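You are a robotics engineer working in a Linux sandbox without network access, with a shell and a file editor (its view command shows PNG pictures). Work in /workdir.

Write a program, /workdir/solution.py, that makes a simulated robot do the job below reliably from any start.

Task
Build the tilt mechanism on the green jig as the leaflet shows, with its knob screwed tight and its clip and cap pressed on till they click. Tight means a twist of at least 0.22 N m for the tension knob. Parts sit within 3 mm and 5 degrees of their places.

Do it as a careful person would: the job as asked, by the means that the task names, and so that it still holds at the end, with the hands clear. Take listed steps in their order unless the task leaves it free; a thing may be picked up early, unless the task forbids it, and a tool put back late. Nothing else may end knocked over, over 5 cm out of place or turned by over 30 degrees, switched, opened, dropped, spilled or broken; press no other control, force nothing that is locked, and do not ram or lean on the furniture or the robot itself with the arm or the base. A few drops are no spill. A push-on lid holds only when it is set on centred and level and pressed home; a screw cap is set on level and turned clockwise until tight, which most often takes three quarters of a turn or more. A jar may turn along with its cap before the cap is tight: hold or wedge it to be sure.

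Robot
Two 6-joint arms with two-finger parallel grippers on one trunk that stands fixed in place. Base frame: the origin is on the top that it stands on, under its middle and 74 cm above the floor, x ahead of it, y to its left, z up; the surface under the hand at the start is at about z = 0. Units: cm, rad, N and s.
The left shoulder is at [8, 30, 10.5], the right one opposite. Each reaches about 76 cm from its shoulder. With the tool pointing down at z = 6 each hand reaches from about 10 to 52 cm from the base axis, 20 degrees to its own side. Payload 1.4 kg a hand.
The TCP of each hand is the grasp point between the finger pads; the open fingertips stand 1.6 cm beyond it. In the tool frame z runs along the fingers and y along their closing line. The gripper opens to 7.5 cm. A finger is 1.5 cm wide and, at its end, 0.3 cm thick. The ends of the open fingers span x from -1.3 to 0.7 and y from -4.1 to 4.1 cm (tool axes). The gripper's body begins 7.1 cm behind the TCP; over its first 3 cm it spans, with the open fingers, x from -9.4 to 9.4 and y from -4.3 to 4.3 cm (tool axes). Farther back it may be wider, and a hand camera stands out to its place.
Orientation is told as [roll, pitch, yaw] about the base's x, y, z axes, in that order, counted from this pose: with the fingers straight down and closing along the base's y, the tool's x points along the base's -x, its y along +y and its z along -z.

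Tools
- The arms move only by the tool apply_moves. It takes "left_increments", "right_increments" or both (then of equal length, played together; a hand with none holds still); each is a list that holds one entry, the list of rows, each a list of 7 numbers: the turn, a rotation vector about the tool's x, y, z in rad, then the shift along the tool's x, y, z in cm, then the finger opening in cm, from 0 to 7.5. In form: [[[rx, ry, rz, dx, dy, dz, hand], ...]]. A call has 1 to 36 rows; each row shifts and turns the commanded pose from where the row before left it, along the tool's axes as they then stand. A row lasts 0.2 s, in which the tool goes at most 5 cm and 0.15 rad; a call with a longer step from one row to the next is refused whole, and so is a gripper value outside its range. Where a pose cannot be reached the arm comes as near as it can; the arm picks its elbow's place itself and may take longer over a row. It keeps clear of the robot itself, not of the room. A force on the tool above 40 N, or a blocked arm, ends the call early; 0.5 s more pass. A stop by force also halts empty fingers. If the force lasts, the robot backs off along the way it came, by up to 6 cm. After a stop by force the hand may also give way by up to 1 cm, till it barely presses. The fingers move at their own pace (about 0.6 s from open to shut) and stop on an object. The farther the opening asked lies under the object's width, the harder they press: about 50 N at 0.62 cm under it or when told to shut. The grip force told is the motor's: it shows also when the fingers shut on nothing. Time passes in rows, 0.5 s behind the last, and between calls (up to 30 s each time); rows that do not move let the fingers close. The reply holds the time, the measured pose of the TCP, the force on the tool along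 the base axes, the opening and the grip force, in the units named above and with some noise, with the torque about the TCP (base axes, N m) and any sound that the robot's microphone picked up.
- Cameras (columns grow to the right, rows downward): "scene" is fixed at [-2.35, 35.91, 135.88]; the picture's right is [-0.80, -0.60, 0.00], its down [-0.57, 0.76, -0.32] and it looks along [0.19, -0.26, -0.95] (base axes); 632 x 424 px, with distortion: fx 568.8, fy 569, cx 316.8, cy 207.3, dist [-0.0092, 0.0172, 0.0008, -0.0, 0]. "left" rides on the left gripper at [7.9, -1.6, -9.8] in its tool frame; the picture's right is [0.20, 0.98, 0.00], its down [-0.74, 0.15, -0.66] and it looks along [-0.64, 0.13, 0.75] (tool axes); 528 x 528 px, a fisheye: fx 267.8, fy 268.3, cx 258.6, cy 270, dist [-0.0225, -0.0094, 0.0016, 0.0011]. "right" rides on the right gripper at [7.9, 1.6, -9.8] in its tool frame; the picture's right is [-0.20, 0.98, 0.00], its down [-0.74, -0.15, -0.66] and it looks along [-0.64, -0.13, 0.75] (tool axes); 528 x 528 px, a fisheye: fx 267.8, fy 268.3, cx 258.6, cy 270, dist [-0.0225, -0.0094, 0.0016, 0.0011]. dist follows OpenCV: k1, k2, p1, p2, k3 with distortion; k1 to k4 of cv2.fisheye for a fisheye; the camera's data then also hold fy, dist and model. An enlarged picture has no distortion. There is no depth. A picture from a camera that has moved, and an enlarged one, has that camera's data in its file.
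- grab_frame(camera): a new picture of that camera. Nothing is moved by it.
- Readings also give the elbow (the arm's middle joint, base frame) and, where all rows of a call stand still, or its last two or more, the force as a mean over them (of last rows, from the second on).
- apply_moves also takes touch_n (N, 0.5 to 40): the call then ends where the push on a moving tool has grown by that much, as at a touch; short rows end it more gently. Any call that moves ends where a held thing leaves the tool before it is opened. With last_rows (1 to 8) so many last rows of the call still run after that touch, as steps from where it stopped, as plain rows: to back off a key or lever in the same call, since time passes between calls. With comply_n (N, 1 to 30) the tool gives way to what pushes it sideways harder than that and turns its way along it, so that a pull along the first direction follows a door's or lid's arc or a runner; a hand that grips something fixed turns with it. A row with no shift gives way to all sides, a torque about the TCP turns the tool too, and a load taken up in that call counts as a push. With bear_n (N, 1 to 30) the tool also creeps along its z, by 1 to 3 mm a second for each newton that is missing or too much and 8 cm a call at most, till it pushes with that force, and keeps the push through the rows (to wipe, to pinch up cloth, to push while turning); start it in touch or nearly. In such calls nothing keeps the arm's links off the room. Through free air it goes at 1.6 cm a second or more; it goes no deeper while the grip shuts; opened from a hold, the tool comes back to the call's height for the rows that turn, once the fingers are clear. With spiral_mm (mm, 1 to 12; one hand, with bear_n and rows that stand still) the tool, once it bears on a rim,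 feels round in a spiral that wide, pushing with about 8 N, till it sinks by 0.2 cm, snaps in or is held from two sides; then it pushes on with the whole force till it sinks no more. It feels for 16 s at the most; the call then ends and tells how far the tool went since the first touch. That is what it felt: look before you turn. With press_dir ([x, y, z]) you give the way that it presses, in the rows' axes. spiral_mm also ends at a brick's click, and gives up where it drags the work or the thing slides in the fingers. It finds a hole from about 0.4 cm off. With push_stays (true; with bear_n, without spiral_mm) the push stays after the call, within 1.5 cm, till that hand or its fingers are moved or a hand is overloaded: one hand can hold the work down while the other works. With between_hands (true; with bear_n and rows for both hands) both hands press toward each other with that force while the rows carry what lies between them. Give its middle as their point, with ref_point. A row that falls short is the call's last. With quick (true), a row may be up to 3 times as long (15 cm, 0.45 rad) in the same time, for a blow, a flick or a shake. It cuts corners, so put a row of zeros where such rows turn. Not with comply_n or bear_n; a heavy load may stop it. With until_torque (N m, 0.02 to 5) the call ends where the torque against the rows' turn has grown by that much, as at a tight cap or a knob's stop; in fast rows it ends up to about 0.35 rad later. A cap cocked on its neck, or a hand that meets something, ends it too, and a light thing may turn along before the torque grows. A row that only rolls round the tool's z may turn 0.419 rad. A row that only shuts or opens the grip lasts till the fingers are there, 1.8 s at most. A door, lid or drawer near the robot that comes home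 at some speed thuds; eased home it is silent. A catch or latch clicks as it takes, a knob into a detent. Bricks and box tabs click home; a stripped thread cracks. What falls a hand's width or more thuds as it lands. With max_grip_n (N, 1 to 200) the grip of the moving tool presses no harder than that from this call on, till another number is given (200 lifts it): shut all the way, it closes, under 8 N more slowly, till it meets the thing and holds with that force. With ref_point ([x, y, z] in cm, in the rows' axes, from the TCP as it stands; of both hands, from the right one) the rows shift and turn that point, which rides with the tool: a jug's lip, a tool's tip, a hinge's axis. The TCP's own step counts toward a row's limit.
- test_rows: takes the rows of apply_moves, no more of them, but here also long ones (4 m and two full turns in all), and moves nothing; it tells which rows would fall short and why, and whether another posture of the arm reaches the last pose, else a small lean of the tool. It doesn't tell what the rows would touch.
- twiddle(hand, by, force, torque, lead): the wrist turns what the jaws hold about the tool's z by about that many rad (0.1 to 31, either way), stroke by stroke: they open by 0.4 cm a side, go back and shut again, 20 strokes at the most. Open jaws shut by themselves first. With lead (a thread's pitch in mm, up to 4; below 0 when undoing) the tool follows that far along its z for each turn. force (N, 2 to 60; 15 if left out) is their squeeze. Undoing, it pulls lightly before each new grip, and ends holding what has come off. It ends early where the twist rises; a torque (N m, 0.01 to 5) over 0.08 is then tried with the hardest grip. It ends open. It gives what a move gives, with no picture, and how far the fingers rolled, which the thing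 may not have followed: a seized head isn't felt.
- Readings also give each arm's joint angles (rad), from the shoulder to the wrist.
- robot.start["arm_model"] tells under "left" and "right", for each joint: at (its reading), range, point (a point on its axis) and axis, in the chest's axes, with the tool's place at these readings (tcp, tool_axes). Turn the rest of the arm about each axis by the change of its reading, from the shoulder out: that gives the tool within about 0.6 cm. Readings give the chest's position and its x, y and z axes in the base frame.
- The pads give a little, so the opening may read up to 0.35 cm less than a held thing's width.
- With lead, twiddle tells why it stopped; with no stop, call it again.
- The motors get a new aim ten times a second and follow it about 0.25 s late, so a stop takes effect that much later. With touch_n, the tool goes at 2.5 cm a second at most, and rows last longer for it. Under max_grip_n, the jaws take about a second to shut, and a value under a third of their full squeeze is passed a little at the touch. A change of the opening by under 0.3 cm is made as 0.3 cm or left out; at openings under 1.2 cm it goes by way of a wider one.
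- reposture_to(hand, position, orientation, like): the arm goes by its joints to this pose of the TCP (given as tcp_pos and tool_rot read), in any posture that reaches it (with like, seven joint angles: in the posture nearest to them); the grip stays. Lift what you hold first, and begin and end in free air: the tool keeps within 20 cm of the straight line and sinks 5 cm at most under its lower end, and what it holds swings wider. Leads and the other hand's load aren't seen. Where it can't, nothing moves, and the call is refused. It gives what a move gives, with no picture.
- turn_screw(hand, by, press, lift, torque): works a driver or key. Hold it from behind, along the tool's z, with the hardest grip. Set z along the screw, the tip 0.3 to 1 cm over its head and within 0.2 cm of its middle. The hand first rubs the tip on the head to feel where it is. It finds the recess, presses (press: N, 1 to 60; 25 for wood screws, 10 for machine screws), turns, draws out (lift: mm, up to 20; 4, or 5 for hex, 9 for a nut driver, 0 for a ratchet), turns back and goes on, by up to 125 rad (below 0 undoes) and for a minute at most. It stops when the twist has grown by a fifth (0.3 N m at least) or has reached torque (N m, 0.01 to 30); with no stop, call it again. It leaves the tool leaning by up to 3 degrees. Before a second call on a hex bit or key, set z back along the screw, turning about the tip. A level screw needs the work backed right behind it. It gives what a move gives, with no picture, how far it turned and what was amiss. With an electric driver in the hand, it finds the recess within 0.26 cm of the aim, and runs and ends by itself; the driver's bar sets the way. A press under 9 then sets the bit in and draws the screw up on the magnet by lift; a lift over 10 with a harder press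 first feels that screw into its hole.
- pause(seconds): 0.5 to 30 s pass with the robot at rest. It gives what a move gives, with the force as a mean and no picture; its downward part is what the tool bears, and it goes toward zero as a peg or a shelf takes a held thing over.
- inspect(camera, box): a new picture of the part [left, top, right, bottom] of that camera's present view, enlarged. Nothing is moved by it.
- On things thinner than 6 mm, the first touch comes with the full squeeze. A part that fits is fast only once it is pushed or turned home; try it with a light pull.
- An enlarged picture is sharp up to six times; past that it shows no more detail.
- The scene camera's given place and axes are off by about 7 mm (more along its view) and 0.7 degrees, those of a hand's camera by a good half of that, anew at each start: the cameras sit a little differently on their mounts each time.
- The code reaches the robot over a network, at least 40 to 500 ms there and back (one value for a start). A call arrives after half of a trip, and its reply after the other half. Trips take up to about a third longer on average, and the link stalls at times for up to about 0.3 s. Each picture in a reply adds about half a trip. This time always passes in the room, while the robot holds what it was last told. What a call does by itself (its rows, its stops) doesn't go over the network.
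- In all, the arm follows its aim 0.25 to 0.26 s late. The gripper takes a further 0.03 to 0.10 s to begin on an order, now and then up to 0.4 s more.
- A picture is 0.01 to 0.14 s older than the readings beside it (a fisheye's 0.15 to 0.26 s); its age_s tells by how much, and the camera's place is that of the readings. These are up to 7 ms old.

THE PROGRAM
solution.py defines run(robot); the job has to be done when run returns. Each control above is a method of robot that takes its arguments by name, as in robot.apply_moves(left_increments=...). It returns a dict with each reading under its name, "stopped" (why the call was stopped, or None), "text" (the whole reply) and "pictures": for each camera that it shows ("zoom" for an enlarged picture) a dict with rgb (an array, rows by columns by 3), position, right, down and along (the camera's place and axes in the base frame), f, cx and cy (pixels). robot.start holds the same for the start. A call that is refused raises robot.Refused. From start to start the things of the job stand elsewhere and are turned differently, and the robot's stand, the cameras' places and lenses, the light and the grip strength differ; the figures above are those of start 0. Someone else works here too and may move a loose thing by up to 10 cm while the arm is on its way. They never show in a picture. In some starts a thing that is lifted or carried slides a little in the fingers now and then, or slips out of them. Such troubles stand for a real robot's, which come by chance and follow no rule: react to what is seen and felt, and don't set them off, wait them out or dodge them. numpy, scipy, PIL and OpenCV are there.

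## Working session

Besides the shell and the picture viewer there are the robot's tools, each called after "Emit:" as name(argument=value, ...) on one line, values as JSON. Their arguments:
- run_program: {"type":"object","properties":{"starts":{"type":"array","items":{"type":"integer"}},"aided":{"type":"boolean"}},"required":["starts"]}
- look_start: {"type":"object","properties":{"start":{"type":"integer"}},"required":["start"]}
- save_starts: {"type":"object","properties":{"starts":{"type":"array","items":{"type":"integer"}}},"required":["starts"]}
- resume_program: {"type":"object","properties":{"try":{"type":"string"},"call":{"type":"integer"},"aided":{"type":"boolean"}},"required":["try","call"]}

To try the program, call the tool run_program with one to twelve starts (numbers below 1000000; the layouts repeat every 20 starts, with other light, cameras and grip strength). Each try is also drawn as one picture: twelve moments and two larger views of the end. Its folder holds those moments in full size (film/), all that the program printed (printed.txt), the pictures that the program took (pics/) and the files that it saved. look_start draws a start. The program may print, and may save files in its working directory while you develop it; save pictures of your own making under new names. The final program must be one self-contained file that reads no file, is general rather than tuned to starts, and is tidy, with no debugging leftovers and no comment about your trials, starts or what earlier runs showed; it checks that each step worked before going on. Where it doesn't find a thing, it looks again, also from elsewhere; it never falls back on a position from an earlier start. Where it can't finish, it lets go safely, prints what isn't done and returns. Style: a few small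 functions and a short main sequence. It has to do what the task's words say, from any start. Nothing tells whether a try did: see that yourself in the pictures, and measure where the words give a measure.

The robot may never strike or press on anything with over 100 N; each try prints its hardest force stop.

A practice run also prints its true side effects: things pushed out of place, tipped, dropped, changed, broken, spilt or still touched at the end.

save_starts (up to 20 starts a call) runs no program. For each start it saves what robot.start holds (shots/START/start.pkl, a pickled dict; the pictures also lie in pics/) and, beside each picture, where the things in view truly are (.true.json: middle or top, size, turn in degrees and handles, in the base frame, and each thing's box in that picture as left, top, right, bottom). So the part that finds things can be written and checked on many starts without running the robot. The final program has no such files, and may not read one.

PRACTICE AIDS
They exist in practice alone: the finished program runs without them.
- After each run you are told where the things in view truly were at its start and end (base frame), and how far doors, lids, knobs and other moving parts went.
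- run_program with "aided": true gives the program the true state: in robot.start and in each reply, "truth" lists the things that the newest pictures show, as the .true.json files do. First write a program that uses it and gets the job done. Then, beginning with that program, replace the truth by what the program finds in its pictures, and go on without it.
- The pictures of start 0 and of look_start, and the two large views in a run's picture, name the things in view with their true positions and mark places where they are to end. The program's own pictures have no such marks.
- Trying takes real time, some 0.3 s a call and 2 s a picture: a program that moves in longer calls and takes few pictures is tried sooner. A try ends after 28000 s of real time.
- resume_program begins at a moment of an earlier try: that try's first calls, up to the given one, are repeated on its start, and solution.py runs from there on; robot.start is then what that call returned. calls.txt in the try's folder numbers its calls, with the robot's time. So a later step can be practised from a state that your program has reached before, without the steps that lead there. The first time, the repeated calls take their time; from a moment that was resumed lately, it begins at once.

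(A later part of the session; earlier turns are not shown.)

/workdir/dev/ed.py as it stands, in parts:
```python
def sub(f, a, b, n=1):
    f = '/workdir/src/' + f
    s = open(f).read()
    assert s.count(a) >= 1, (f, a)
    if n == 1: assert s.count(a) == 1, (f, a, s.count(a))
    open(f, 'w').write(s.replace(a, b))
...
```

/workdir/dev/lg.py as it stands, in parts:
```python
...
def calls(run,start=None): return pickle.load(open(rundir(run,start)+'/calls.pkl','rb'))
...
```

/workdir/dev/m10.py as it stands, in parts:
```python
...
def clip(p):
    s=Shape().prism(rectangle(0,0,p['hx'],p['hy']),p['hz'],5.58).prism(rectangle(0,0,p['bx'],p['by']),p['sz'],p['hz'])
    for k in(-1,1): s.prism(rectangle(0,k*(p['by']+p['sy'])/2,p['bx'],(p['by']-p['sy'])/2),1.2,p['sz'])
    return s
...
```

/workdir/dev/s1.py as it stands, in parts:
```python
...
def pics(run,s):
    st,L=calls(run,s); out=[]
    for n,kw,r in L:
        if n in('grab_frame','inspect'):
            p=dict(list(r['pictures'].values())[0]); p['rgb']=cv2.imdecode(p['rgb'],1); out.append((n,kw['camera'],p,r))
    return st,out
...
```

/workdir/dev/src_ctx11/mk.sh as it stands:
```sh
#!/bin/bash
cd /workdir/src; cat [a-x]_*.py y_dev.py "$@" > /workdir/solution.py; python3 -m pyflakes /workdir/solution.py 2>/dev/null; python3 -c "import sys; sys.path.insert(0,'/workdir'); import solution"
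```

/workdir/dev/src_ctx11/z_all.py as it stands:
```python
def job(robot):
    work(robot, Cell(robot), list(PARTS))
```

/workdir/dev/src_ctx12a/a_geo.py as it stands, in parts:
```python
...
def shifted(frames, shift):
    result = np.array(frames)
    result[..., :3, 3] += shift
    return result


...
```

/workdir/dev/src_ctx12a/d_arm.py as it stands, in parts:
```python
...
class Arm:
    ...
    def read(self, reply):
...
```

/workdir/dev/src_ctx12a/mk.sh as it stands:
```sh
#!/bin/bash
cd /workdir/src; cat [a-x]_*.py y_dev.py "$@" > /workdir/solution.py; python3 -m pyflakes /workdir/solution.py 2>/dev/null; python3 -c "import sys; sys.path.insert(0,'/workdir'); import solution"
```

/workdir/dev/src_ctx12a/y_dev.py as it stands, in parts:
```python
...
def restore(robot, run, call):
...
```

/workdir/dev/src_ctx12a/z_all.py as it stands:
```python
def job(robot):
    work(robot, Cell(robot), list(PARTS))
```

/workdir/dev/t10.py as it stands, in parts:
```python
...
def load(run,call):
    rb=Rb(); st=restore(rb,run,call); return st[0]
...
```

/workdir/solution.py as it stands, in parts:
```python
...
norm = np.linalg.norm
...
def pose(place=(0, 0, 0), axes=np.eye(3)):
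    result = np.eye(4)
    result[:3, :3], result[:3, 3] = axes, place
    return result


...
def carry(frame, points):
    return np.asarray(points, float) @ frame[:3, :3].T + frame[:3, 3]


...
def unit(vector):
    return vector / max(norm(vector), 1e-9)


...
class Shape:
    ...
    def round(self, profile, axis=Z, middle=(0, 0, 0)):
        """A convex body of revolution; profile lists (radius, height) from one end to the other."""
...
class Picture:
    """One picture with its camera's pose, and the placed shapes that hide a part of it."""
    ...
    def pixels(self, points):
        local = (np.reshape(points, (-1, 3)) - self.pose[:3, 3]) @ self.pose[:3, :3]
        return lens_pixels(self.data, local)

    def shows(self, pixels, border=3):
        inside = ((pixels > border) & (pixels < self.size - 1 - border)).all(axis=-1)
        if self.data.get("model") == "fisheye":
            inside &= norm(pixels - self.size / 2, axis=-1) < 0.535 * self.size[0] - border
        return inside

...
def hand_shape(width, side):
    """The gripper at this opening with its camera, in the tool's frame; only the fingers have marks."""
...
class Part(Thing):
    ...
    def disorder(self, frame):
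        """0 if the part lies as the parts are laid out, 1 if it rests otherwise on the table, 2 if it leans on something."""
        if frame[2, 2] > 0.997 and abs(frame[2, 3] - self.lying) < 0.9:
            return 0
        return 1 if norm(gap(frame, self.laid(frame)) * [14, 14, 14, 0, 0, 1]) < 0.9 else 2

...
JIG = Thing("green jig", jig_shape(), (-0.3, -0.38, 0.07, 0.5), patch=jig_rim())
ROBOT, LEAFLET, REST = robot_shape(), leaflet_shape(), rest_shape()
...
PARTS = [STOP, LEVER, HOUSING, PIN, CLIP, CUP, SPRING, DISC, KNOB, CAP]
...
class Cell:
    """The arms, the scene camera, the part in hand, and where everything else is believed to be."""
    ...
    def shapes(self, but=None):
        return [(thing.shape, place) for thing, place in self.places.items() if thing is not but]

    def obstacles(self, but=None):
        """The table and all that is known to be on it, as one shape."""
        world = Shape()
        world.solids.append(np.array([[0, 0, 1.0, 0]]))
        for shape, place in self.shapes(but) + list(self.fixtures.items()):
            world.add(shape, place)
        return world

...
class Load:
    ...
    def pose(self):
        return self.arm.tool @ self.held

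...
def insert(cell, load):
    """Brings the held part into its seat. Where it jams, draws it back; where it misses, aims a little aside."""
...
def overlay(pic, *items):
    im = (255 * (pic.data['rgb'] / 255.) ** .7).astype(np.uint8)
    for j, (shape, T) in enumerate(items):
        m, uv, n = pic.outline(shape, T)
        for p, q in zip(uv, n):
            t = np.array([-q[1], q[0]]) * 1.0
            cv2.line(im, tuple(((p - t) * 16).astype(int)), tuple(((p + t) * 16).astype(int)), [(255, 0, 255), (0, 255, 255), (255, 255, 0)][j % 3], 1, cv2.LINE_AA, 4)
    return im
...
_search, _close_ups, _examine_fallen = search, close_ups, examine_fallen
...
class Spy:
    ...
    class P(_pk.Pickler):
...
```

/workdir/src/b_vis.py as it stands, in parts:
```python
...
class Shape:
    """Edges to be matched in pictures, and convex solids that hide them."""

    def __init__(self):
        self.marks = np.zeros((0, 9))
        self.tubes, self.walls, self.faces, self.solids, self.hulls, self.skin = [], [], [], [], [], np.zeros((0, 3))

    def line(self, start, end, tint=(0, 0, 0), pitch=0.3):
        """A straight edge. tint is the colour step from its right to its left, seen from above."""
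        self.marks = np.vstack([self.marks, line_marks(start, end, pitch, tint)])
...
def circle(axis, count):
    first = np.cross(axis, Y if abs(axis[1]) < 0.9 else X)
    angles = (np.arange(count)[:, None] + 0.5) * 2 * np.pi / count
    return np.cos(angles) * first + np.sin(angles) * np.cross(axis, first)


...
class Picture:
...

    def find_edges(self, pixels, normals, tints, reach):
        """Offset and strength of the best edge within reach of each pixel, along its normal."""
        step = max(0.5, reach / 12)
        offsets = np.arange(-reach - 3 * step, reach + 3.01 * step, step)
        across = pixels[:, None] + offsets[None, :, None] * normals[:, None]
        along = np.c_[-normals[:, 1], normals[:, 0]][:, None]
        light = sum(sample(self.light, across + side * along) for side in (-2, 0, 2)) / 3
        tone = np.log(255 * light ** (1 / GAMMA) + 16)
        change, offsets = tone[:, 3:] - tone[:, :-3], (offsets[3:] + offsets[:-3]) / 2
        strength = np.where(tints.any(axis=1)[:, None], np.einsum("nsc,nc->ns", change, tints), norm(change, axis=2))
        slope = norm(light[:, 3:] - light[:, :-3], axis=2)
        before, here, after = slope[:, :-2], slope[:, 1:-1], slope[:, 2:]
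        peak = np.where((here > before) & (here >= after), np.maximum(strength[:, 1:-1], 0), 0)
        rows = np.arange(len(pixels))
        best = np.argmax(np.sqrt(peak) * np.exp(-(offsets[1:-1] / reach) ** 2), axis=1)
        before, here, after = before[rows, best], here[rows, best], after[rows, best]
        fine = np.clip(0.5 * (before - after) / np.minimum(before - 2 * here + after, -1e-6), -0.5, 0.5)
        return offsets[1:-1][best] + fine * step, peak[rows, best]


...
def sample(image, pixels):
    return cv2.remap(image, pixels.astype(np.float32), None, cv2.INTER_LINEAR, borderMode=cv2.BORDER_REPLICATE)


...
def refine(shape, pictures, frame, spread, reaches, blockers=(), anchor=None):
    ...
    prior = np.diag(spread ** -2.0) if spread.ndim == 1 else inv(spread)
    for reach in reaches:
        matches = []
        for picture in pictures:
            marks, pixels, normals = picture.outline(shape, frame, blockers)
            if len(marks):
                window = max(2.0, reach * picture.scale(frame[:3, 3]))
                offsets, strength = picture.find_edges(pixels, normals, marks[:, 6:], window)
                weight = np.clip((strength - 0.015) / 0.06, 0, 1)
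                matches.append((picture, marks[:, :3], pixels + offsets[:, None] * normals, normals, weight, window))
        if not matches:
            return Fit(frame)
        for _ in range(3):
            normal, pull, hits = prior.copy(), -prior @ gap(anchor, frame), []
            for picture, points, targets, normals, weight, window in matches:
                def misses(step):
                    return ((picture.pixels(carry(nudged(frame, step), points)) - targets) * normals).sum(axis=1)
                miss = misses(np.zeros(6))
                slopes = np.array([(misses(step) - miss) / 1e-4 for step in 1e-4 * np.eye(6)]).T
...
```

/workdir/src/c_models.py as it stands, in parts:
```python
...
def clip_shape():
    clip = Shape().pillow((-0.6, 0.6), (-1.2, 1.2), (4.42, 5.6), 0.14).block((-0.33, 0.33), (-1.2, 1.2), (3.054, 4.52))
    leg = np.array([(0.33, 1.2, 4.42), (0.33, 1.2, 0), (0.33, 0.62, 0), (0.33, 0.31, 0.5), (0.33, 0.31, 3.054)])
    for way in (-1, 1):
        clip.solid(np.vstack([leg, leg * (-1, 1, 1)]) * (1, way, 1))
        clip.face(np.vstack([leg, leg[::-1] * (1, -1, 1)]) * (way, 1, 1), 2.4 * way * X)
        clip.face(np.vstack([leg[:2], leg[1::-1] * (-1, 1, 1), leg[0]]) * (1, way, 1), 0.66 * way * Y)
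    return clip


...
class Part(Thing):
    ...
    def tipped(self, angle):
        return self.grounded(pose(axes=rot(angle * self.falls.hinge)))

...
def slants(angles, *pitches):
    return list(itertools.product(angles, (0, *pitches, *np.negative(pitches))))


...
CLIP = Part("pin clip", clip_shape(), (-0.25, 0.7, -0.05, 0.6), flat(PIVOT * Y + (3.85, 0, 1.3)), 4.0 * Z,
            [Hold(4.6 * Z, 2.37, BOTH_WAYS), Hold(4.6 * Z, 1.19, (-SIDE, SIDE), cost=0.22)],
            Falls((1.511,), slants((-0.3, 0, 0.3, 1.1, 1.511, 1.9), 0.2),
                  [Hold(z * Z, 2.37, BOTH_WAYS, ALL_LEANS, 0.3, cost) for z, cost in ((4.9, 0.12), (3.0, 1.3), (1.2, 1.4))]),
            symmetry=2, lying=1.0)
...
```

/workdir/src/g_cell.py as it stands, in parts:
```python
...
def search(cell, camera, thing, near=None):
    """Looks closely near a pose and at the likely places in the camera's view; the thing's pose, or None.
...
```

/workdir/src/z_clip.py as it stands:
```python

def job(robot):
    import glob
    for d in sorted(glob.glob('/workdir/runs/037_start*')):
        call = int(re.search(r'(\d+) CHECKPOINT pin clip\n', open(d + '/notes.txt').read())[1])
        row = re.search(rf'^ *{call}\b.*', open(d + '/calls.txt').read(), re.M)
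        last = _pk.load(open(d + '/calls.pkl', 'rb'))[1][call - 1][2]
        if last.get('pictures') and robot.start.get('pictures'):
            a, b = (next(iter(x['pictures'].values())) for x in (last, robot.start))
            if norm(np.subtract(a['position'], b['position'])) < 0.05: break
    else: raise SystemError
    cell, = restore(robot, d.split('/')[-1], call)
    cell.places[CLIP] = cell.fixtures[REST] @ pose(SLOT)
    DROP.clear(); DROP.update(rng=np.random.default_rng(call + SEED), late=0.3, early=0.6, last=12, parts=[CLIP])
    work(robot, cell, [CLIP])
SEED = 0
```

```bash
cd /workdir; grep -l "cases/" dev/*.py; cat dev/cs.py; cat dev/base.py | head -40; nproc
```

```text
dev/grab.py
dev/t5.py
dev/t6.py
"""replay the survey offline: clip fits of the scene camera"""
import sys,glob,pickle,re,os; sys.path.insert(0,'/workdir')
import solution; from solution import *
solution.show=lambda *a: None
OLD=Shape().prism(rectangle(0,0,0.594,1.186),4.456,5.58).prism(rectangle(0,0,0.329,1.2),3.054,4.456)
for way in (-1,1): OLD.prism(rectangle(0,way*0.755,0.329,0.445),0.0,3.054)
class Rb: pass
from multiprocessing import Pool
def one(d):
    notes=open(d+'/notes.txt').read()
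    g=re.search(r'(\d+) guess pin clip \S+ \[(.*)\]\n *(\d+) examine pin clip scene',notes); p=re.search(r'examine pivot pin scene (\S+) \S+ \[.*\] (\S+)',notes)
    c=re.search(r'(\d+) CHECKPOINT',notes)
    if not g or not c or not p: return None
    del solution._LOG[:]
    cell,=restore(Rb(),os.path.basename(d),int(c[1])); start,L=pickle.load(open(d+'/calls.pkl','rb'))
    z=L[int(g[3])-1][2]['pictures']['zoom']; pic=Picture(dict(z,rgb=cv2.imdecode(z['rgb'],1)),cell.scene.pose)
    guess=pose([float(v) for v in g[2].split()]); out=[]
    for shape in (OLD,SLOTTED):
        f=locate(shape,[pic],guess,CLIP.spread(guess,0.15),2.5,yawed(guess,np.arange(1,12)*np.pi/12),[])
        out+=[f.share,f.count,np.degrees(wrap(heading(f.pose)-np.radians(float(p[2])),np.pi)),*(inv(cell.places[PIN])@f.pose)[:2,3]]
    return os.path.basename(d),out
if __name__=='__main__':
    with Pool(2) as P:
        R=[r for r in P.map(one,sorted(glob.glob('/workdir/runs/03[0145]_start*'))) if r]
    for n,o in R: print(n[-3:],np.round(o,2))
import numpy as np, cv2, pickle, time
from scipy.spatial.transform import Rotation
DOWN=np.diag([-1.,1,-1])
def rot(v):
    return cv2.Rodrigues(np.asarray(v,float))[0]
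def rotvec(R): return Rotation.from_matrix(R).as_rotvec()
def pose(R=None,p=(0,0,0)):
    T=np.eye(4); T[:3,3]=p
    if R is not None: T[:3,:3]=R
    return T
inv=np.linalg.inv
def apply(T,P): return np.asarray(P,float)@T[:3,:3].T+T[:3,3]
def tool(p,yaw=0,pitch=0,roll=0): return pose(rot([0,0,yaw])@rot([0,-pitch,0])@rot([roll,0,0])@DOWN,p)
def cam_pose(pic):
    R=np.array([pic['right'],pic['down'],pic['along']]).T
    u,_,vt=np.linalg.svd(R); return pose(u@vt,pic['position'])
def project(pic,P):
    P=np.atleast_2d(P); m=pic.get('model')
    if m=='fisheye':
        r=np.hypot(P[:,0],P[:,1])+1e-9; t=np.arctan2(r,P[:,2]); k=pic['dist']
        xy=P[:,:2]*(t*(1+k[0]*t**2+k[1]*t**4+k[2]*t**6+k[3]*t**8)/r)[:,None]
    else:
        xy=P[:,:2]/np.maximum(P[:,2:],1e-3)
        if m=='radial':
            k1,k2,p1,p2,k3=pic['dist']; x,y=xy.T; r2=x*x+y*y; g=1+k1*r2+k2*r2**2+k3*r2**3
            xy=np.c_[x*g+2*p1*x*y+p2*(r2+2*x*x),y*g+p1*(r2+2*y*y)+2*p2*x*y]
    return xy*[pic['f'],pic.get('fy',pic['f'])]+[pic['cx'],pic['cy']]
class Arm:
    def __init__(s,robot,h):
        s.robot=robot; s.h=h; st=robot.start
        m=ARM[h] if 'arm_model' not in st else st['arm_model'][h]; idx=[0,1,3,4,5,6]
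        s.at=np.array(m['at'])[idx]; s.lim=np.array(m['range'])[idx]
        c=np.array([0,0,10.5])
        s.pt=np.array(m['point'])[idx]+c; s.ax=np.array(m['axis'])[idx]
        s.ax/=np.linalg.norm(s.ax,axis=1)[:,None]
        u,_,vt=np.linalg.svd(np.array(m['tool_axes']).T)
        s.T0=pose(u@vt,np.array(m['tcp'])+c)
        s.read(st); s.grip=7.5; s.raw=st['pictures'].get(h)
    def read(s,r):
        h=s.h; s.r=r
2
```

```bash
cd /workdir; cat dev/t6.py; echo ======; cat dev/t5.py | head -60; python3 - <<'E'
import glob,pickle,collections
c=collections.Counter()
for f in glob.glob('/workdir/runs/*/cases/*.pkl'):
    try: d=pickle.load(open(f,'rb'))
    except Exception as e: continue
    c[d['part'], d['hand'] is None]+=1
print(c)
E
```

```text
from cs import *
import time
S.note=lambda *a:None; S.show=lambda *a:None
import os
fs=sorted(f for a in sys.argv[3:] for f in glob.glob(f'/workdir/cases/*{a}*.pkl'))[int(sys.argv[1])::int(sys.argv[2])]
os.makedirs('/tmp/t6',exist_ok=True)
for f in fs:
    k=Case(f)
    if not k.inview: continue
    g=k.c["guess"]; g=shifted(g,np.r_[-k.err(g)[:2]+np.random.default_rng(0).normal(0,.4,2),-k.err(g)[2]]) if norm(k.err(g))>1 else g
    S.close_ups=lambda *a:k.pics; t=time.time()

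    fit=examine_fallen(k,k.part,g,k.known,k.cell.obstacles(k.part),False)
    e=k.err(fit.pose); eo=norm(k.err(k.c['pose']))
    print(k.f[4:],k.part.name.split()[1],k.name,'R%d'%k.c['reach'],'in' if k.inview else '--',f"old {k.c['share']:.2f} {eo:.1f} | new {fit.share:.2f} n{fit.count:.0f} err {norm(e):.1f} dis{k.part.disorder(fit.pose)} tilt {np.degrees(np.arccos(np.clip(fit.pose[2,2],-1,1))):.0f}/{k.c['tilt']}",'' if norm(e)<1 else 'WRONG',round(time.time()-t),flush=True)
    cv2.imwrite(f'/tmp/t6/{k.f}.jpg',overlay(k.pics[-1],(k.part.shape,fit.pose))[:,:,::-1])
======
from cs import *
for f in sorted(glob.glob('/workdir/cases/*.pkl'))[::8]:
    k=Case(f); z=k.pics[-1]; g=np.mgrid[40:500:20,40:500:20].reshape(2,-1).T.astype(float); g=g[(g<z.size-5).all(1)]
    loc=np.c_[(g-[z.data['cx'],z.data['cy']])/z.data['f'],np.ones(len(g))]
    # zoom camera may be turned
    cp=inv(camera_pose(k.whole.data))@camera_pose(z.data)
    uv=lens_pixels(k.whole.data,loc@cp[:3,:3].T)
    print(k.f,k.part.name,z.size,np.median(sample(z.tone,g[None])[0]-sample(k.whole.tone,uv[None])[0],axis=0),norm(rotvec(cp)))
Counter({('height lever', False): 71, ('pin clip', False): 69, ('rocker housing', False): 38, ('pivot pin', False): 37, ('pin clip', True): 29, ('height lever', True): 28, ('rocker housing', True): 17, ('pivot pin', True): 14, ('rubber stop', False): 14, ('knob cap', False): 8, ('tension spring', False): 5, ('rubber stop', True): 4, ('thrust disc', True): 3, ('thrust disc', False): 3, ('tension spring', True): 3, ('spring cup', False): 3, ('spring cup', True): 3, ('knob cap', True): 1})
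```

```bash
cd /workdir/src; ./mk.sh z_all.py; cd /workdir; cat > dev/kc.py <<'E'
"""offline replay of dumped fallen-part cases"""
import sys,glob,pickle,os,time; sys.path.insert(0,'/workdir')
import solution as S; from solution import *
S.note=lambda *a:None; S.show=lambda *a:None
BY={t.name:t for t in PARTS+[JIG]}
class Case:
    def __init__(s,f):
        s.c=c=pickle.load(open(f,'rb')); s.f=f.split('/')[-3]+':'+f.split('/')[-1][:-4]; s.part=BY[c['part']]
        s.cell=cell=Cell.__new__(Cell); cell.places={BY[k]:v for k,v in c['places'].items()}; cell.fixtures={ROBOT:c['base']}
        if c['leaflet'] is not None: cell.fixtures[LEAFLET]=c['leaflet']
        if c.get('rest') is not None: cell.fixtures[REST]=c['rest']
        s.name='scene' if c['hand'] is None else 'hand'; s.height_error=0.15 if c['hand'] is None else 0.4
        bl=[] if c['hand'] is None else [(hand_shape(c['hand'][0],c['hand'][1]),c['hand'][2])]
        s.pics=[Picture(dict(d,rgb=cv2.imdecode(d['rgb'],1)),c['cam'],bl) for d in c['pics']]
        s.known=cell.shapes(s.part)+[i for i in cell.fixtures.items() if i[0] is not REST]
        s.inview=s.pics[-1].shows(s.pics[-1].pixels(c['true'])).all()
    def err(s,T):
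        p=carry(T,s.part.shape.skin); return (p.min(0)+p.max(0))/2-s.c['true']
def one(f):
    k=Case(f)
    if k.part.name!=PART or not k.inview: return None
    g=k.c['guess']; ray=unit(carry(g,k.part.middle)-k.pics[0].pose[:3,3])
    if norm(np.cross(k.err(g),ray))>2.0: return None
    S.close_ups=lambda *a:k.pics; t=time.time()
    fit=S._examine_fallen(k,k.part,g,k.known,k.cell.obstacles(k.part),False); e=k.err(fit.pose)
    os.makedirs('/tmp/kc',exist_ok=True); cv2.imwrite(f"/tmp/kc/{k.f}.jpg",overlay(k.pics[-1],(k.part.shape,fit.pose))[:,:,::-1])
    tilt=np.degrees(np.arccos(np.clip(fit.pose[2,2],-1,1)))
    return k.f,k.name,k.c['true'].round(1),k.c['tilt'],round(tilt),round(fit.share,2),round(fit.count),k.part.disorder(fit.pose),round(norm(e),1),round(time.time()-t)
PART=sys.argv[1] if len(sys.argv)>1 else 'pin clip'
if __name__=='__main__':
    from multiprocessing import Pool
    with Pool(2) as P: R=[r for r in P.map(one,sorted(glob.glob('/workdir/runs/*/cases/*.pkl')),1) if r]
    for r in R: print(*r,'WRONG'*int(r[8]>1 or abs(r[3]-r[4])>15))
E
grep -n "height_error" src/d_arm.py; time python3 dev/kc.py 2>&1 | tail -80
```

```text
65:    height_error = 0.4
034_start192:0922 scene [-15.6 -19.5   2.2] 90 2 0.53 93 2 1.3 4 WRONG
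034_start192:0928 hand [-15.6 -19.5   2.2] 90 105 0.54 101 2 4.2 4 WRONG
034_start192:0934 hand [-15.6 -19.5   2.2] 90 10 0.63 68 2 0.6 5 WRONG
034_start192:0952 scene [-15.6 -19.5   2.2] 90 4 0.54 102 2 1.9 4 WRONG
034_start192:0958 hand [-15.6 -19.5   2.2] 90 111 0.57 107 2 4.8 5 WRONG
034_start192:0964 hand [-15.6 -19.5   2.2] 90 111 0.57 79 2 2.7 4 WRONG
034_start192:0970 hand [-15.6 -19.5   2.2] 90 17 0.4 70 2 0.9 4 WRONG
034_start192:0991 hand [-14.7 -19.2   2.2] 90 88 0.56 105 2 4.0 5 WRONG
034_start192:1008 scene [-14.4 -19.2   2.2] 90 1 0.55 98 0 2.1 4 WRONG
034_start192:1014 hand [-14.4 -19.2   2.2] 90 87 0.57 113 2 4.4 4 WRONG
034_start192:1048 hand [-14.2  19.3   2.2] 90 87 0.46 67 1 1.9 5 WRONG
034_start192:1080 hand [-18.5  15.1   2.2] 90 87 0.41 57 1 2.0 4 WRONG
034_start192:1110 scene [-18.2  13.5   2.2] 90 87 0.41 55 1 2.0 4 WRONG
034_start192:1116 hand [-18.2  13.5   2.2] 90 87 0.44 61 1 2.0 4 WRONG
034_start195:0464 scene [10.8 -1.   1. ] 98 96 0.93 94 2 0.8 4 
034_start195:0467 scene [10.8 -1.   1. ] 98 97 0.93 94 2 0.2 4 
034_start195:0470 scene [10.8 -1.   1. ] 98 97 0.93 94 2 0.2 4 
034_start195:0484 hand [10.8 -1.   1. ] 98 84 0.77 86 2 0.6 5 
034_start195:0488 scene [10.8 -1.   1. ] 98 96 0.94 95 2 0.3 4 
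034_start195:0501 hand [10.8 -1.   1. ] 98 87 0.63 92 1 1.7 5 WRONG
034_start195:0505 scene [10.8 -1.   1. ] 98 96 0.93 94 2 0.8 4 
034_start195:0518 hand [10.8 -1.   1. ] 98 85 0.67 96 2 0.9 5 
034_start195:0523 hand [10.8 -1.   1. ] 98 95 0.94 132 2 0.5 4 
034_start195:0527 scene [10.8 -1.   1. ] 98 96 0.94 95 2 0.3 4 
034_start195:0540 hand [10.8 -1.   1. ] 98 84 0.7 98 2 2.1 5 WRONG
034_start195:0545 hand [10.8 -1.   1. ] 98 95 0.94 131 2 0.4 5 
034_start195:0550 hand [10.8 -1.   1. ] 98 107 0.72 97 2 0.7 5 
034_start195:0565 hand [10.8 -1.   1. ] 98 85 0.75 138 2 0.3 5 
034_start195:0569 scene [10.8 -1.   1. ] 98 97 0.93 94 2 0.2 4 
034_start195:0582 hand [10.8 -1.   1. ] 98 87 0.63 85 1 1.7 5 WRONG
034_start195:0586 scene [10.8 -1.   1. ] 98 93 0.87 102 2 0.6 4 
034_start195:0599 hand [10.8 -1.   1. ] 98 84 0.81 92 2 0.5 5 
034_start195:0603 scene [10.8 -1.   1. ] 98 96 0.93 94 2 0.8 4 
034_start195:0616 hand [10.8 -1.   1. ] 98 84 0.77 88 2 0.5 5 
034_start195:0621 hand [10.8 -1.   1. ] 98 95 0.93 136 2 0.5 5 
034_start195:0626 hand [10.8 -1.   1. ] 98 94 0.74 91 2 0.2 4 
034_start195:0640 hand [10.8 -1.   1. ] 98 112 0.72 137 2 1.8 5 WRONG
034_start195:0649 hand [10.8 -1.   1. ] 98 92 0.8 113 2 0.8 4 
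034_start195:0654 hand [10.8 -1.   1. ] 98 92 0.85 105 2 1.1 4 WRONG
034_start195:0658 scene [10.8 -1.   1. ] 98 97 0.94 95 2 0.3 4 
034_start195:0671 hand [10.8 -1.   1. ] 98 81 0.77 83 2 0.3 4 WRONG
034_start195:0676 hand [10.8 -1.   1. ] 98 96 0.94 137 2 0.5 4 
034_start195:0681 hand [10.8 -1.   1. ] 98 106 0.66 89 2 0.7 4 
034_start195:0695 hand [10.8 -1.   1. ] 98 111 0.73 138 2 1.8 5 WRONG
034_start195:0704 hand [10.8 -1.   1. ] 98 94 0.73 128 2 0.3 4 
034_start195:0709 hand [10.8 -1.   1. ] 98 91 0.81 101 2 1.3 4 WRONG
034_start195:0710 hand [10.8 -1.   1. ] 98 65 0.55 94 2 2.0 4 WRONG
034_start195:0714 scene [10.8 -1.   1. ] 98 97 0.94 95 2 0.2 4 
034_start195:0727 hand [10.8 -1.   1. ] 98 84 0.82 92 2 0.5 5 
034_start195:0732 hand [10.8 -1.   1. ] 98 95 0.9 130 2 0.4 4 
034_start195:0737 hand [10.8 -1.   1. ] 98 94 0.73 90 2 0.2 4 
034_start195:0751 hand [10.8 -1.   1. ] 98 111 0.69 131 2 1.8 5 WRONG
034_start195:0760 hand [10.8 -1.   1. ] 98 96 0.73 128 2 0.3 4 
034_start195:0764 scene [10.8 -1.   1. ] 98 96 0.94 95 2 0.8 4 
034_start195:0777 hand [10.8 -1.   1. ] 98 87 0.62 88 1 1.7 5 WRONG
034_start196:0418 scene [ 3.8 -0.5  4.2] 0 107 0.48 86 2 2.6 4 WRONG
034_start196:0424 hand [ 3.8 -0.5  4.2] 0 90 0.57 87 2 5.5 4 WRONG
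034_start196:0442 scene [ 3.8 -0.5  4.2] 0 107 0.5 87 2 2.6 4 WRONG
034_start196:0448 hand [ 3.8 -0.5  4.2] 0 81 0.5 85 2 5.0 4 WRONG
034_start196:0470 scene [ 3.9 -0.5  4.2] 0 1 0.78 35 0 0.5 4 
034_start196:0476 hand [ 3.9 -0.5  4.2] 0 91 0.57 99 2 2.9 4 WRONG
034_start198:0739 scene [ -2.  -22.    2.3] 64 69 0.86 124 2 0.2 4 
034_start198:0745 hand [ -2.  -22.    2.3] 64 63 0.8 116 2 0.5 4 
034_start198:0751 hand [ -2.  -22.    2.3] 64 62 0.66 86 2 0.2 4 
034_start198:0786 hand [-22.    7.3   0.5] 86 87 0.67 97 1 0.4 4 
034_start205:0785 scene [ -6.1 -21.8   1.3] 102 105 0.84 167 2 0.4 4 
034_start205:0792 hand [ -6.1 -21.8   1.3] 102 103 0.71 101 2 0.5 4 
034_start205:0826 hand [-17.8  16.1   0.5] 86 86 0.73 93 1 0.7 4 
034_start205:0931 scene [ 3.9 -0.5  4.2] 0 113 0.8 51 2 0.7 4 WRONG
034_start205:0937 hand [ 3.9 -0.5  4.2] 0 1 0.95 42 0 0.2 4 
034_start205:0943 hand [ 3.9 -0.5  4.2] 0 0 0.92 46 0 0.1 4 
034_start205:0949 hand [ 3.9 -0.5  4.2] 0 91 0.5 90 2 2.7 4 WRONG
034_start205:0972 scene [ 3.9 -0.5  4.2] 0 0 0.93 42 0 0.5 4 
034_start205:0978 hand [ 3.9 -0.5  4.2] 0 1 0.93 41 0 0.2 4 
034_start205:0984 hand [ 3.9 -0.5  4.2] 0 108 0.44 76 2 2.7 4 WRONG
034_start205:1006 scene [ 3.9 -0.5  4.2] 0 113 0.82 53 2 0.8 4 WRONG
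034_start205:1012 hand [ 3.9 -0.5  4.2] 0 88 0.47 88 2 2.4 4 WRONG
034_start205:1018 hand [ 3.9 -0.5  4.2] 0 84 0.43 76 2 2.9 4 WRONG
034_start205:1024 hand [ 3.9 -0.5  4.2] 0 106 0.52 99 2 5.7 4 WRONG
034_start205:1042 hand [ 3.9 -0.5  4.2] 0 87 0.59 82 2 2.6 4 WRONG
real	3m16.390s
user	6m24.164s
sys	0m1.167s
```

```bash
cd /workdir; grep -h "TROUBLE" runs/03[0157]_start*/notes.txt runs/02[5-9]_start*/notes.txt 2>/dev/null | cut -d' ' -f2- | sed 's/^ *[0-9]* *//' | sort | uniq -c | sort -rn | head -30; grep -L "PRACTICE\|DROPS" runs/0[23]*_start*/notes.txt | wc -l
python3 - <<'E'
import glob,re,collections
c=collections.Counter(); n=0; w=0
for f in sorted(glob.glob('/workdir/runs/0[1-3]*_start*/notes.txt')):
    t=open(f).read()
    if 'PRACTICE' in t or 'DROPS' in t or 'CHECKPOINT knob cap' not in t or 'CHECKPOINT rubber stop' not in t: continue
    n+=1; s=set(re.findall(r"TROUBLE the (.*?) (?:has slipped|isn't between|has swung)",t)); w+=bool(s)
    for x in s: c[x]+=1
print(n,w,c)
E
```

```text
     15 TROUBLE no hand can take the pivot pin where it lies
     12 TROUBLE the spring cup has slipped out of the fingers
     11 TROUBLE the rocker housing has slipped out of the fingers
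     10 TROUBLE the rubber stop has slipped out of the fingers
      9 TROUBLE no hand can take the rubber stop where it lies
      8 TROUBLE the rocker housing isn't between the fingers
      8 TROUBLE the height lever isn't between the fingers
      8 TROUBLE the height lever has slipped out of the fingers
      7 TROUBLE the rocker housing lies where no hand gets at it
      5 TROUBLE the thrust disc is nowhere to be seen
      5 TROUBLE the tension spring has slipped out of the fingers
      5 TROUBLE the spring cup keeps turning up elsewhere
      5 TROUBLE the height lever is no longer under the hand
      5 TROUBLE no hand can take the tension knob where it lies
      5 TROUBLE no hand can take the pin clip where it lies
      5 TROUBLE no hand can take the height lever where it lies
      4 TROUBLE the tension spring keeps turning up elsewhere
      4 TROUBLE the tension spring is nowhere to be seen
      4 TROUBLE the tension knob keeps turning up elsewhere
      4 TROUBLE the rubber stop isn't between the fingers
      4 TROUBLE the pivot pin has slipped out of the fingers
      4 TROUBLE the pin clip isn't between the fingers
      4 TROUBLE the pin clip has slipped out of the fingers
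      4 TROUBLE no hand can take the knob cap where it lies
      3 TROUBLE the thrust disc has slipped out of the fingers
      3 TROUBLE the tension knob has slipped out of the fingers
      3 TROUBLE the spring cup isn't between the fingers
      3 TROUBLE the rocker housing is no longer under the hand
      3 TROUBLE the pin clip lies where no hand gets at it
      3 TROUBLE the pin clip doesn't go into its seat
87
53 13 Counter({'rocker housing': 8, 'height lever': 5, 'tension spring': 2, 'spring cup': 2})
```

```bash
cd /workdir; cp -r src dev/src_ctx13a; cat > dev/k40.py <<'E'
import sys; sys.argv=sys.argv[:1]
from kc import *
class Rb: pass
cell,=restore(Rb(),'037_start240',380); start,L=pickle.load(open('/workdir/runs/040_start240/calls.pkl','rb'))
cell.places.pop(CLIP,None)
z=L[405][2]['pictures']['zoom']; pic=Picture(dict(z,rgb=cv2.imdecode(z['rgb'],1)),cell.scene.pose)
import re
g=re.search(r'405 guess pin clip \S+ \[(.*)\]',open('/workdir/runs/040_start240/notes.txt').read()); print(g[0])
guess=shifted(pose([float(v) for v in g[1].split()],CLIP.tipped(1.511)[:3,:3]),0)
true=np.array([4.5,-3.0,3.9]); ray=unit(true-pic.pose[:3,3]); mid=true+ray*(0.5-true[2])/ray[2]
guess=shifted(guess,mid-carry(guess,CLIP.middle))
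S.close_ups=lambda *a:[pic]
known=cell.shapes(CLIP)+[i for i in cell.fixtures.items() if i[0] is not REST]
_s=S.settled
def st(part,fit,*a):
    r=_s(part,fit,*a)
    d=lambda f:(round(f.share,2),round(f.count),round(np.degrees(np.arccos(f.pose[2,2]))),carry(f.pose,CLIP.middle).round(1))
    print(d(fit),'->',d(r)); return r
S.settled=st
fit=S._examine_fallen(cell.scene,CLIP,guess,known,cell.obstacles(CLIP),False)
print(fit.share,fit.count,np.degrees(np.arccos(fit.pose[2,2])),carry(fit.pose,CLIP.middle))
cv2.imwrite('/workdir/pics/a.png',overlay(pic,(CLIP.shape,fit.pose))[:,:,::-1])
E
cd dev; python3 k40.py; cd ..; PYTHONPATH=dev python3 -c "
from ed import *
sub('c_models.py','slants((-0.3, 0, 0.3, 1.1, 1.511, 1.9), 0.2)','slants((0, 0.3, 0.65, 1.1, 1.511, 1.9), 0.2)')"; cd src; ./mk.sh z_all.py; cd ../dev; python3 k40.py
```

```text
405 guess pin clip 0.40 [3.23 -5.93 0.33]
(0.0, 0, 87, array([ 5. , -4.6,  0.4])) -> (0.0, 0, 87, array([ 5. , -4.6,  0.4]))
(np.float64(0.6), 25, 89, array([ 4.7, -3.8,  1.1])) -> (np.float64(0.6), 25, 89, array([ 4.4, -3.7,  1.9]))
(np.float64(0.46), 51, 107, array([ 5.2, -2.4,  1.3])) -> (np.float64(0.46), 51, 107, array([ 4.7, -2.3,  2.7]))
(np.float64(0.96), 25, 23, array([ 4.5, -4.1,  1.2])) -> (np.float64(0.96), 25, 23, array([ 4.2, -4. ,  2.4]))
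(np.float64(0.96), 25, 23, array([ 4.5, -4.1,  1.2])) -> (np.float64(0.96), 25, 23, array([ 4.1, -4. ,  2.5]))
(np.float64(0.85), 29, 18, array([ 4.7, -3.8,  0.8])) -> (np.float64(0.85), 29, 18, array([ 4.2, -3.7,  2.2]))
(np.float64(0.88), 30, 18, array([ 4.7, -3.8,  0.8])) -> (0.0, 0, 18, array([ 4.7, -3.8,  0.8]))
(np.float64(0.75), 67, 52, array([ 5.4, -3.1,  1.6])) -> (np.float64(0.75), 67, 52, array([ 5.2, -3.1,  1.9]))
0.7504789779025517 66.7926290333271 52.259024441201205 [ 5.25 -3.06  1.93]
405 guess pin clip 0.40 [3.23 -5.93 0.33]
(0.0, 0, 87, array([ 5. , -4.6,  0.4])) -> (0.0, 0, 87, array([ 5. , -4.6,  0.4]))
(np.float64(0.6), 25, 89, array([ 4.7, -3.8,  1.1])) -> (np.float64(0.6), 25, 89, array([ 4.4, -3.7,  1.9]))
(np.float64(0.46), 51, 107, array([ 5.2, -2.4,  1.3])) -> (np.float64(0.46), 51, 107, array([ 4.7, -2.3,  2.7]))
(np.float64(0.96), 25, 23, array([ 4.5, -4.1,  1.2])) -> (np.float64(0.96), 25, 23, array([ 4.1, -4. ,  2.5]))
(np.float64(0.88), 30, 18, array([ 4.7, -3.8,  0.8])) -> (0.0, 0, 18, array([ 4.7, -3.8,  0.8]))
(np.float64(0.59), 45, 39, array([ 5.4, -3.2,  1.3])) -> (np.float64(0.59), 45, 39, array([ 5. , -3.1,  2.3]))
(np.float64(0.75), 67, 52, array([ 5.4, -3.1,  1.6])) -> (np.float64(0.75), 67, 52, array([ 5.2, -3.1,  1.9]))
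(np.float64(0.95), 133, 35, array([ 4.5, -3. ,  3.8])) -> (np.float64(0.95), 133, 35, array([ 4.5, -3. ,  3.9]))
0.9480182593422276 132.72255630791187 34.87313599453783 [ 4.49 -2.99  3.93]
```

```bash
cd /workdir; PYTHONPATH=dev python3 - <<'E'
from ed import *
sub('b_vis.py','''    def __init__(self):
        self.marks = np.zeros((0, 9))
''','''    def __init__(self, red=False):
        self.red, self.marks = red, np.zeros((0, 9))
''')
sub('b_vis.py','''"""Edges to be matched in pictures, and convex solids that hide them."""''','''"""Edges to be matched in pictures, and convex solids that hide them; the edges of a red shape must lie beside red."""''')
sub('b_vis.py','''    def find_edges(self''','''    def beside_red(self, pixels):
        tone = sample(self.tone, pixels[:, None] + 4 * circle(Z, 8)[:, :2])
        return (tone[..., 0] - tone[..., 1]).max(axis=1) > 0.35

    def find_edges(self''')
sub('b_vis.py','''                weight = np.clip((strength - 0.015) / 0.06, 0, 1)
                matches.append((picture, marks[:, :3], pixels + offsets[:, None] * normals, normals, weight, window))
''','''                targets = pixels + offsets[:, None] * normals
                weight = np.clip((strength - 0.015) / 0.06, 0, 1) * (picture.beside_red(targets) if shape.red else 1)
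                matches.append((picture, marks[:, :3], targets, normals, weight, window))
''')
sub('c_models.py','clip = Shape().pillow','clip = Shape(red=True).pillow')
E
cd src; ./mk.sh z_all.py; cd ..; python3 - <<'E'
import pickle,cv2,numpy as np,glob,re
# how red is the clip, in all cameras of recent runs
out=[]
for d in sorted(glob.glob('/workdir/runs/03[57]_start*')):
    t=open(d+'/notes.txt').read(); start,L=pickle.load(open(d+'/calls.pkl','rb'))
    row=[]
    for pat in (r'(\d+) examine pin clip scene',r'(\d+) sight pin clip',r'(\d+) FED pin clip'):
        m=re.search(pat,t)
        if not m: row.append(None); continue
        im=cv2.imdecode(L[int(m[1])-1][2]['pictures']['zoom']['rgb'],1).astype(np.float32); T=np.log(cv2.GaussianBlur(im,(0,0),1)+16); r=T[...,0]-T[...,1]; b=T[...,1]-T[...,2]
        red=r[(r>0.3)&(b<0.2)]
        row.append((round(float(np.percentile(red,20)),2),round(float(np.median(red)),2),round(float(np.median(r)),2)) if len(red) else 0)
    print(d[-3:],row)
E
python3 dev/kc.py > /tmp/kc2.txt; grep -c WRONG /tmp/kc2.txt; grep -v start195 /tmp/kc2.txt;  grep start195 /tmp/kc2.txt | grep WRONG
```

```text
220 [(0.81, 0.92, 0.09), (0.53, 0.74, 0.07), (0.53, 0.66, -0.06)]
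221 [(0.84, 0.87, 0.09), (0.71, 0.75, 0.1), (0.45, 0.69, -0.03)]
222 [(0.85, 0.86, 0.11), (0.71, 0.83, 0.21), (0.85, 0.94, 0.02)]
223 [(0.89, 0.92, 0.12), (0.55, 0.57, 0.19), (0.48, 0.77, 0.06)]
224 [(0.83, 0.96, 0.12), (0.64, 0.81, 0.13), (0.43, 0.66, -0.0)]
225 [(0.97, 1.0, 0.17), (0.56, 0.59, 0.2), (0.44, 0.76, 0.01)]
226 [(0.82, 0.86, 0.08), (0.74, 0.79, 0.09), (0.42, 0.64, -0.03)]
227 [(0.86, 0.91, 0.1), (0.58, 0.67, 0.13), (0.47, 0.69, -0.0)]
228 [(0.84, 0.87, 0.09), (0.45, 0.79, 0.13), (0.53, 0.75, 0.0)]
229 [(0.84, 0.91, 0.1), (0.73, 0.79, 0.2), (0.38, 0.94, 0.01)]
240 [(0.74, 0.84, 0.05), (0.54, 0.76, 0.16), (0.4, 0.61, -0.04)]
241 [(0.85, 0.87, 0.1), (0.6, 0.81, 0.14), (0.53, 0.75, 0.02)]
243 [(0.95, 0.97, 0.15), (0.57, 0.6, 0.12), (0.48, 0.7, -0.02)]
244 [(0.92, 0.99, 0.14), (0.57, 0.72, 0.13), (0.36, 0.55, -0.01)]
249 [None, (0.64, 0.71, 0.23), (0.76, 0.94, 0.03)]
250 [(0.94, 0.97, 0.11), (0.65, 0.78, 0.21), (0.39, 0.6, 0.01)]
251 [(0.81, 0.83, 0.09), (0.48, 0.58, 0.12), (0.57, 0.77, -0.01)]
252 [(0.78, 0.86, 0.06), (0.48, 0.54, 0.08), (0.77, 0.85, -0.05)]
256 [(0.9, 0.96, 0.1), (0.58, 0.75, 0.2), (0.5, 0.58, -0.02)]
258 [(0.85, 0.92, 0.09), (0.72, 0.88, 0.12), (0.39, 0.78, -0.04)]
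37
034_start191:0397 scene [1.1 0.6 5.9] 86 87 0.93 131 2 0.1 4 
034_start191:0404 hand [1.1 0.6 5.9] 86 86 0.78 116 2 0.2 4 
034_start191:0431 hand [-17.7  12.3   0.5] 86 87 0.65 89 1 0.4 5 
034_start192:0830 scene [-17.6 -17.6   2.2] 90 3 0.35 63 0 2.0 5 WRONG
034_start192:0836 hand [-17.6 -17.6   2.2] 90 6 0.37 69 2 0.6 5 WRONG
034_start192:0842 hand [-17.6 -17.6   2.2] 90 110 0.4 51 2 5.3 5 WRONG
034_start192:0874 scene [-15.6 -19.5   2.2] 90 36 0.32 51 2 0.8 5 WRONG
034_start192:0892 hand [-15.6 -19.5   2.2] 90 101 0.31 43 2 1.0 5 
034_start192:0922 scene [-15.6 -19.5   2.2] 90 11 0.37 66 2 2.1 5 WRONG
034_start192:0928 hand [-15.6 -19.5   2.2] 90 13 0.34 61 2 2.1 5 WRONG
034_start192:0934 hand [-15.6 -19.5   2.2] 90 10 0.61 65 2 0.6 6 WRONG
034_start192:0952 scene [-15.6 -19.5   2.2] 90 87 0.31 44 1 2.7 5 WRONG
034_start192:0958 hand [-15.6 -19.5   2.2] 90 65 0.32 48 2 1.5 5 WRONG
034_start192:0964 hand [-15.6 -19.5   2.2] 90 2 0.5 53 0 2.2 5 WRONG
034_start192:0970 hand [-15.6 -19.5   2.2] 90 8 0.37 68 2 0.6 6 WRONG
034_start192:0991 hand [-14.7 -19.2   2.2] 90 17 0.39 54 2 1.2 5 WRONG
034_start192:1008 scene [-14.4 -19.2   2.2] 90 12 0.64 69 2 2.0 6 WRONG
034_start192:1014 hand [-14.4 -19.2   2.2] 90 5 0.52 62 2 0.8 5 WRONG
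034_start192:1048 hand [-14.2  19.3   2.2] 90 87 0.38 42 1 2.8 6 WRONG
034_start192:1080 hand [-18.5  15.1   2.2] 90 87 0.37 49 1 2.0 6 WRONG
034_start192:1110 scene [-18.2  13.5   2.2] 90 87 0.32 43 1 2.1 5 WRONG
034_start192:1116 hand [-18.2  13.5   2.2] 90 87 0.37 51 1 2.0 5 WRONG
034_start196:0418 scene [ 3.8 -0.5  4.2] 0 5 0.74 42 2 1.3 5 WRONG
034_start196:0424 hand [ 3.8 -0.5  4.2] 0 10 0.36 69 2 4.5 5 WRONG
034_start196:0442 scene [ 3.8 -0.5  4.2] 0 38 0.4 78 2 4.0 5 WRONG
034_start196:0448 hand [ 3.8 -0.5  4.2] 0 10 0.31 55 2 4.7 5 WRONG
034_start196:0470 scene [ 3.9 -0.5  4.2] 0 39 0.71 47 2 2.9 4 WRONG
034_start196:0476 hand [ 3.9 -0.5  4.2] 0 1 0.93 41 0 0.2 5 
034_start198:0739 scene [ -2.  -22.    2.3] 64 69 0.86 124 2 0.2 5 
034_start198:0745 hand [ -2.  -22.    2.3] 64 63 0.8 116 2 0.5 5 
034_start198:0751 hand [ -2.  -22.    2.3] 64 62 0.66 86 2 0.2 5 
034_start198:0786 hand [-22.    7.3   0.5] 86 87 0.68 98 1 0.4 5 
034_start205:0785 scene [ -6.1 -21.8   1.3] 102 105 0.82 162 2 0.4 5 
034_start205:0792 hand [ -6.1 -21.8   1.3] 102 103 0.66 95 2 0.5 5 
034_start205:0826 hand [-17.8  16.1   0.5] 86 87 0.69 94 1 0.6 5 
034_start205:0931 scene [ 3.9 -0.5  4.2] 0 0 0.93 42 0 0.6 4 
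034_start205:0937 hand [ 3.9 -0.5  4.2] 0 1 0.95 42 0 0.2 4 
034_start205:0943 hand [ 3.9 -0.5  4.2] 0 0 0.92 46 0 0.1 4 
034_start205:0949 hand [ 3.9 -0.5  4.2] 0 16 0.77 44 2 0.3 4 WRONG
034_start205:0972 scene [ 3.9 -0.5  4.2] 0 0 0.93 42 0 0.5 4 
034_start205:0978 hand [ 3.9 -0.5  4.2] 0 1 0.93 41 0 0.2 4 
034_start205:0984 hand [ 3.9 -0.5  4.2] 0 21 0.76 45 2 1.7 4 WRONG
034_start205:1006 scene [ 3.9 -0.5  4.2] 0 1 0.93 41 0 0.6 4 
034_start205:1012 hand [ 3.9 -0.5  4.2] 0 17 0.77 45 2 0.5 5 WRONG
034_start205:1018 hand [ 3.9 -0.5  4.2] 0 13 0.71 37 2 0.2 4 
034_start205:1024 hand [ 3.9 -0.5  4.2] 0 66 0.34 67 2 3.0 5 WRONG
034_start205:1042 hand [ 3.9 -0.5  4.2] 0 13 0.39 69 2 5.0 5 WRONG
034_start195:0501 hand [10.8 -1.   1. ] 98 89 0.75 114 1 1.5 5 WRONG
034_start195:0518 hand [10.8 -1.   1. ] 98 87 0.57 83 1 1.9 6 WRONG
034_start195:0540 hand [10.8 -1.   1. ] 98 84 0.67 94 1 2.1 5 WRONG
034_start195:0582 hand [10.8 -1.   1. ] 98 87 0.61 83 1 1.7 5 WRONG
034_start195:0654 hand [10.8 -1.   1. ] 98 92 0.84 104 2 1.1 5 WRONG
034_start195:0695 hand [10.8 -1.   1. ] 98 111 0.69 130 2 1.7 6 WRONG
034_start195:0709 hand [10.8 -1.   1. ] 98 92 0.78 98 2 1.3 5 WRONG
034_start195:0710 hand [10.8 -1.   1. ] 98 65 0.54 93 2 2.1 5 WRONG
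034_start195:0777 hand [10.8 -1.   1. ] 98 87 0.6 88 1 1.7 5 WRONG
```

```bash
cd /workdir; PYTHONPATH=dev python3 - <<'E'
from ed import *
sub('b_vis.py','.max(axis=1) > 0.35','.max(axis=1) > 0.33')
E
cd src; ./mk.sh z_clip.py; cat > /workdir/dev/last.sh <<'E'
#!/bin/bash
cd /workdir/runs; for d in $(ls -d */ | sort | tail -${1:-1}); do echo "== $d"; grep 'TROUBLE\|plan \|>>\| fallen\|PRACT\|FED\|CONFIRM\|THUMB\|NO PLAN\|HUNCH\|SITS' $d/notes.txt | cut -c1-150 | head -${2:-25}; done; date
E
chmod +x /workdir/dev/last.sh
```

```text
(no output)
```

Emit:
resume_program(try="037_start240", call=380)

```text
start 240: the program ran to its end; ended at 2537 s after 938 calls; force stops 2, the hardest at 41 N; side effects: none; picture: runs/041_start240/film.png
truly, at the start (base frame, cm): rubber stop middle [30.2, 16.3, 0.7], turned -146.0 degrees; height lever middle [27.5, 36.7, 0.7], turned -161.0 degrees; rocker housing middle [49.9, 32.4, 2.6], turned 78.0 degrees; pivot pin middle [34.2, -20.2, 2.6], turned -101.0 degrees; spring cup middle [21.8, -9.9, 0.6], turned -140.0 degrees; tension spring middle [9.6, -15.9, 2.0], turned -120.0 degrees; thrust disc middle [27.1, -36.6, 0.5], turned -142.0 degrees; pin clip middle [33.4, -24.9, 3.8], turned -101.0 degrees; tension knob middle [47.5, -23.8, 1.5], turned 35.0 degrees; knob cap middle [22.3, -1.3, 0.9], turned 166.0 degrees; pin rest middle [33.9, -22.6, 1.4], turned -101.0 degrees; mounting plate middle [41.4, -2.0, 6.6], turned -90.0 degrees; stock box middle [69.9, 45.0, 4.5], turned -87.0 degrees; stock box middle [68.9, -48.0, 5.0], turned -92.0 degrees; tilt mechanism leaflet middle [65.0, -2.6, 13.3], turned -92.0 degrees
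truly, at the end (base frame, cm): height lever middle [35.9, 2.0, 2.0], turned -90.0 degrees; rocker housing middle [41.4, -1.8, 5.4], turned -90.0 degrees; pivot pin middle [40.5, -2.5, 3.9], turned -89.0 degrees; spring cup middle [21.8, -10.0, 0.6], turned -140.0 degrees; tension spring middle [9.6, -15.9, 2.0], turned -120.0 degrees; thrust disc middle [27.1, -36.6, 0.5], turned -142.0 degrees; pin clip middle [27.5, -8.9, 1.2], turned -140.0 degrees; tension knob middle [47.5, -23.8, 1.5], turned 35.0 degrees; knob cap middle [22.3, -1.3, 0.9], turned 166.0 degrees; pin rest middle [33.9, -22.6, 1.4], turned -101.0 degrees
Trying again: the pin clip has slipped out of the fingers.
Trying again: the pin clip doesn't click.
Trying again: the right arm can't reach its goal.
Trying again: the pin clip lies where no hand gets at it.
Stopped: the pin clip lies where no hand gets at it. Not fitted: pin clip.
```

Emit:
resume_program(try="037_start241", call=393)

```text
start 241: the program ran to its end; ended at 617 s after 133 calls; force stops 0; side effects: none; picture: runs/042_start241/film.png
truly, at the start (base frame, cm): rubber stop middle [22.2, 30.6, 0.7], turned 83.0 degrees; height lever middle [46.3, 47.8, 0.7], turned -12.0 degrees; rocker housing middle [39.7, 30.4, 2.6], turned -6.0 degrees; pivot pin middle [33.0, -13.9, 2.6], turned -113.0 degrees; spring cup middle [20.6, 4.0, 0.6], turned -25.0 degrees; tension spring middle [50.9, -10.3, 2.0], turned -3.0 degrees; thrust disc middle [43.4, -8.0, 0.5], turned -2.0 degrees; pin clip middle [31.2, -18.4, 3.8], turned -113.0 degrees; tension knob middle [55.6, -17.5, 1.5], turned 64.0 degrees; knob cap middle [27.1, 15.0, 0.9], turned 81.0 degrees; pin rest middle [32.2, -16.2, 1.4],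 turned -113.0 degrees; mounting plate middle [41.4, 8.0, 6.6], turned -90.0 degrees; stock box middle [68.9, -38.0, 5.0], turned -92.0 degrees; tilt mechanism leaflet middle [66.7, 10.1, 13.3], turned -91.0 degrees; stock box middle [69.9, 55.0, 4.5], turned -87.0 degrees
truly, at the end (base frame, cm): rubber stop middle [41.4, 15.4, 2.0], turned 22.0 degrees; height lever middle [36.0, 12.0, 2.0], turned -89.0 degrees; rocker housing middle [41.4, 8.1, 5.4], turned -90.0 degrees; pivot pin middle [41.6, 7.5, 3.9], turned -90.0 degrees; spring cup middle [20.6, 4.0, 0.6], turned -25.0 degrees; tension spring middle [50.9, -10.3, 2.0], turned -3.0 degrees; thrust disc middle [45.3, -7.5, 0.5], turned -37.0 degrees; pin clip middle [45.3, 7.5, 4.1], turned 89.0 degrees; tension knob middle [55.6, -17.5, 1.5], turned 64.0 degrees; knob cap middle [19.7, 16.3, 0.9], turned 96.0 degrees
Trying again: the pin clip has slipped out of the fingers.
```

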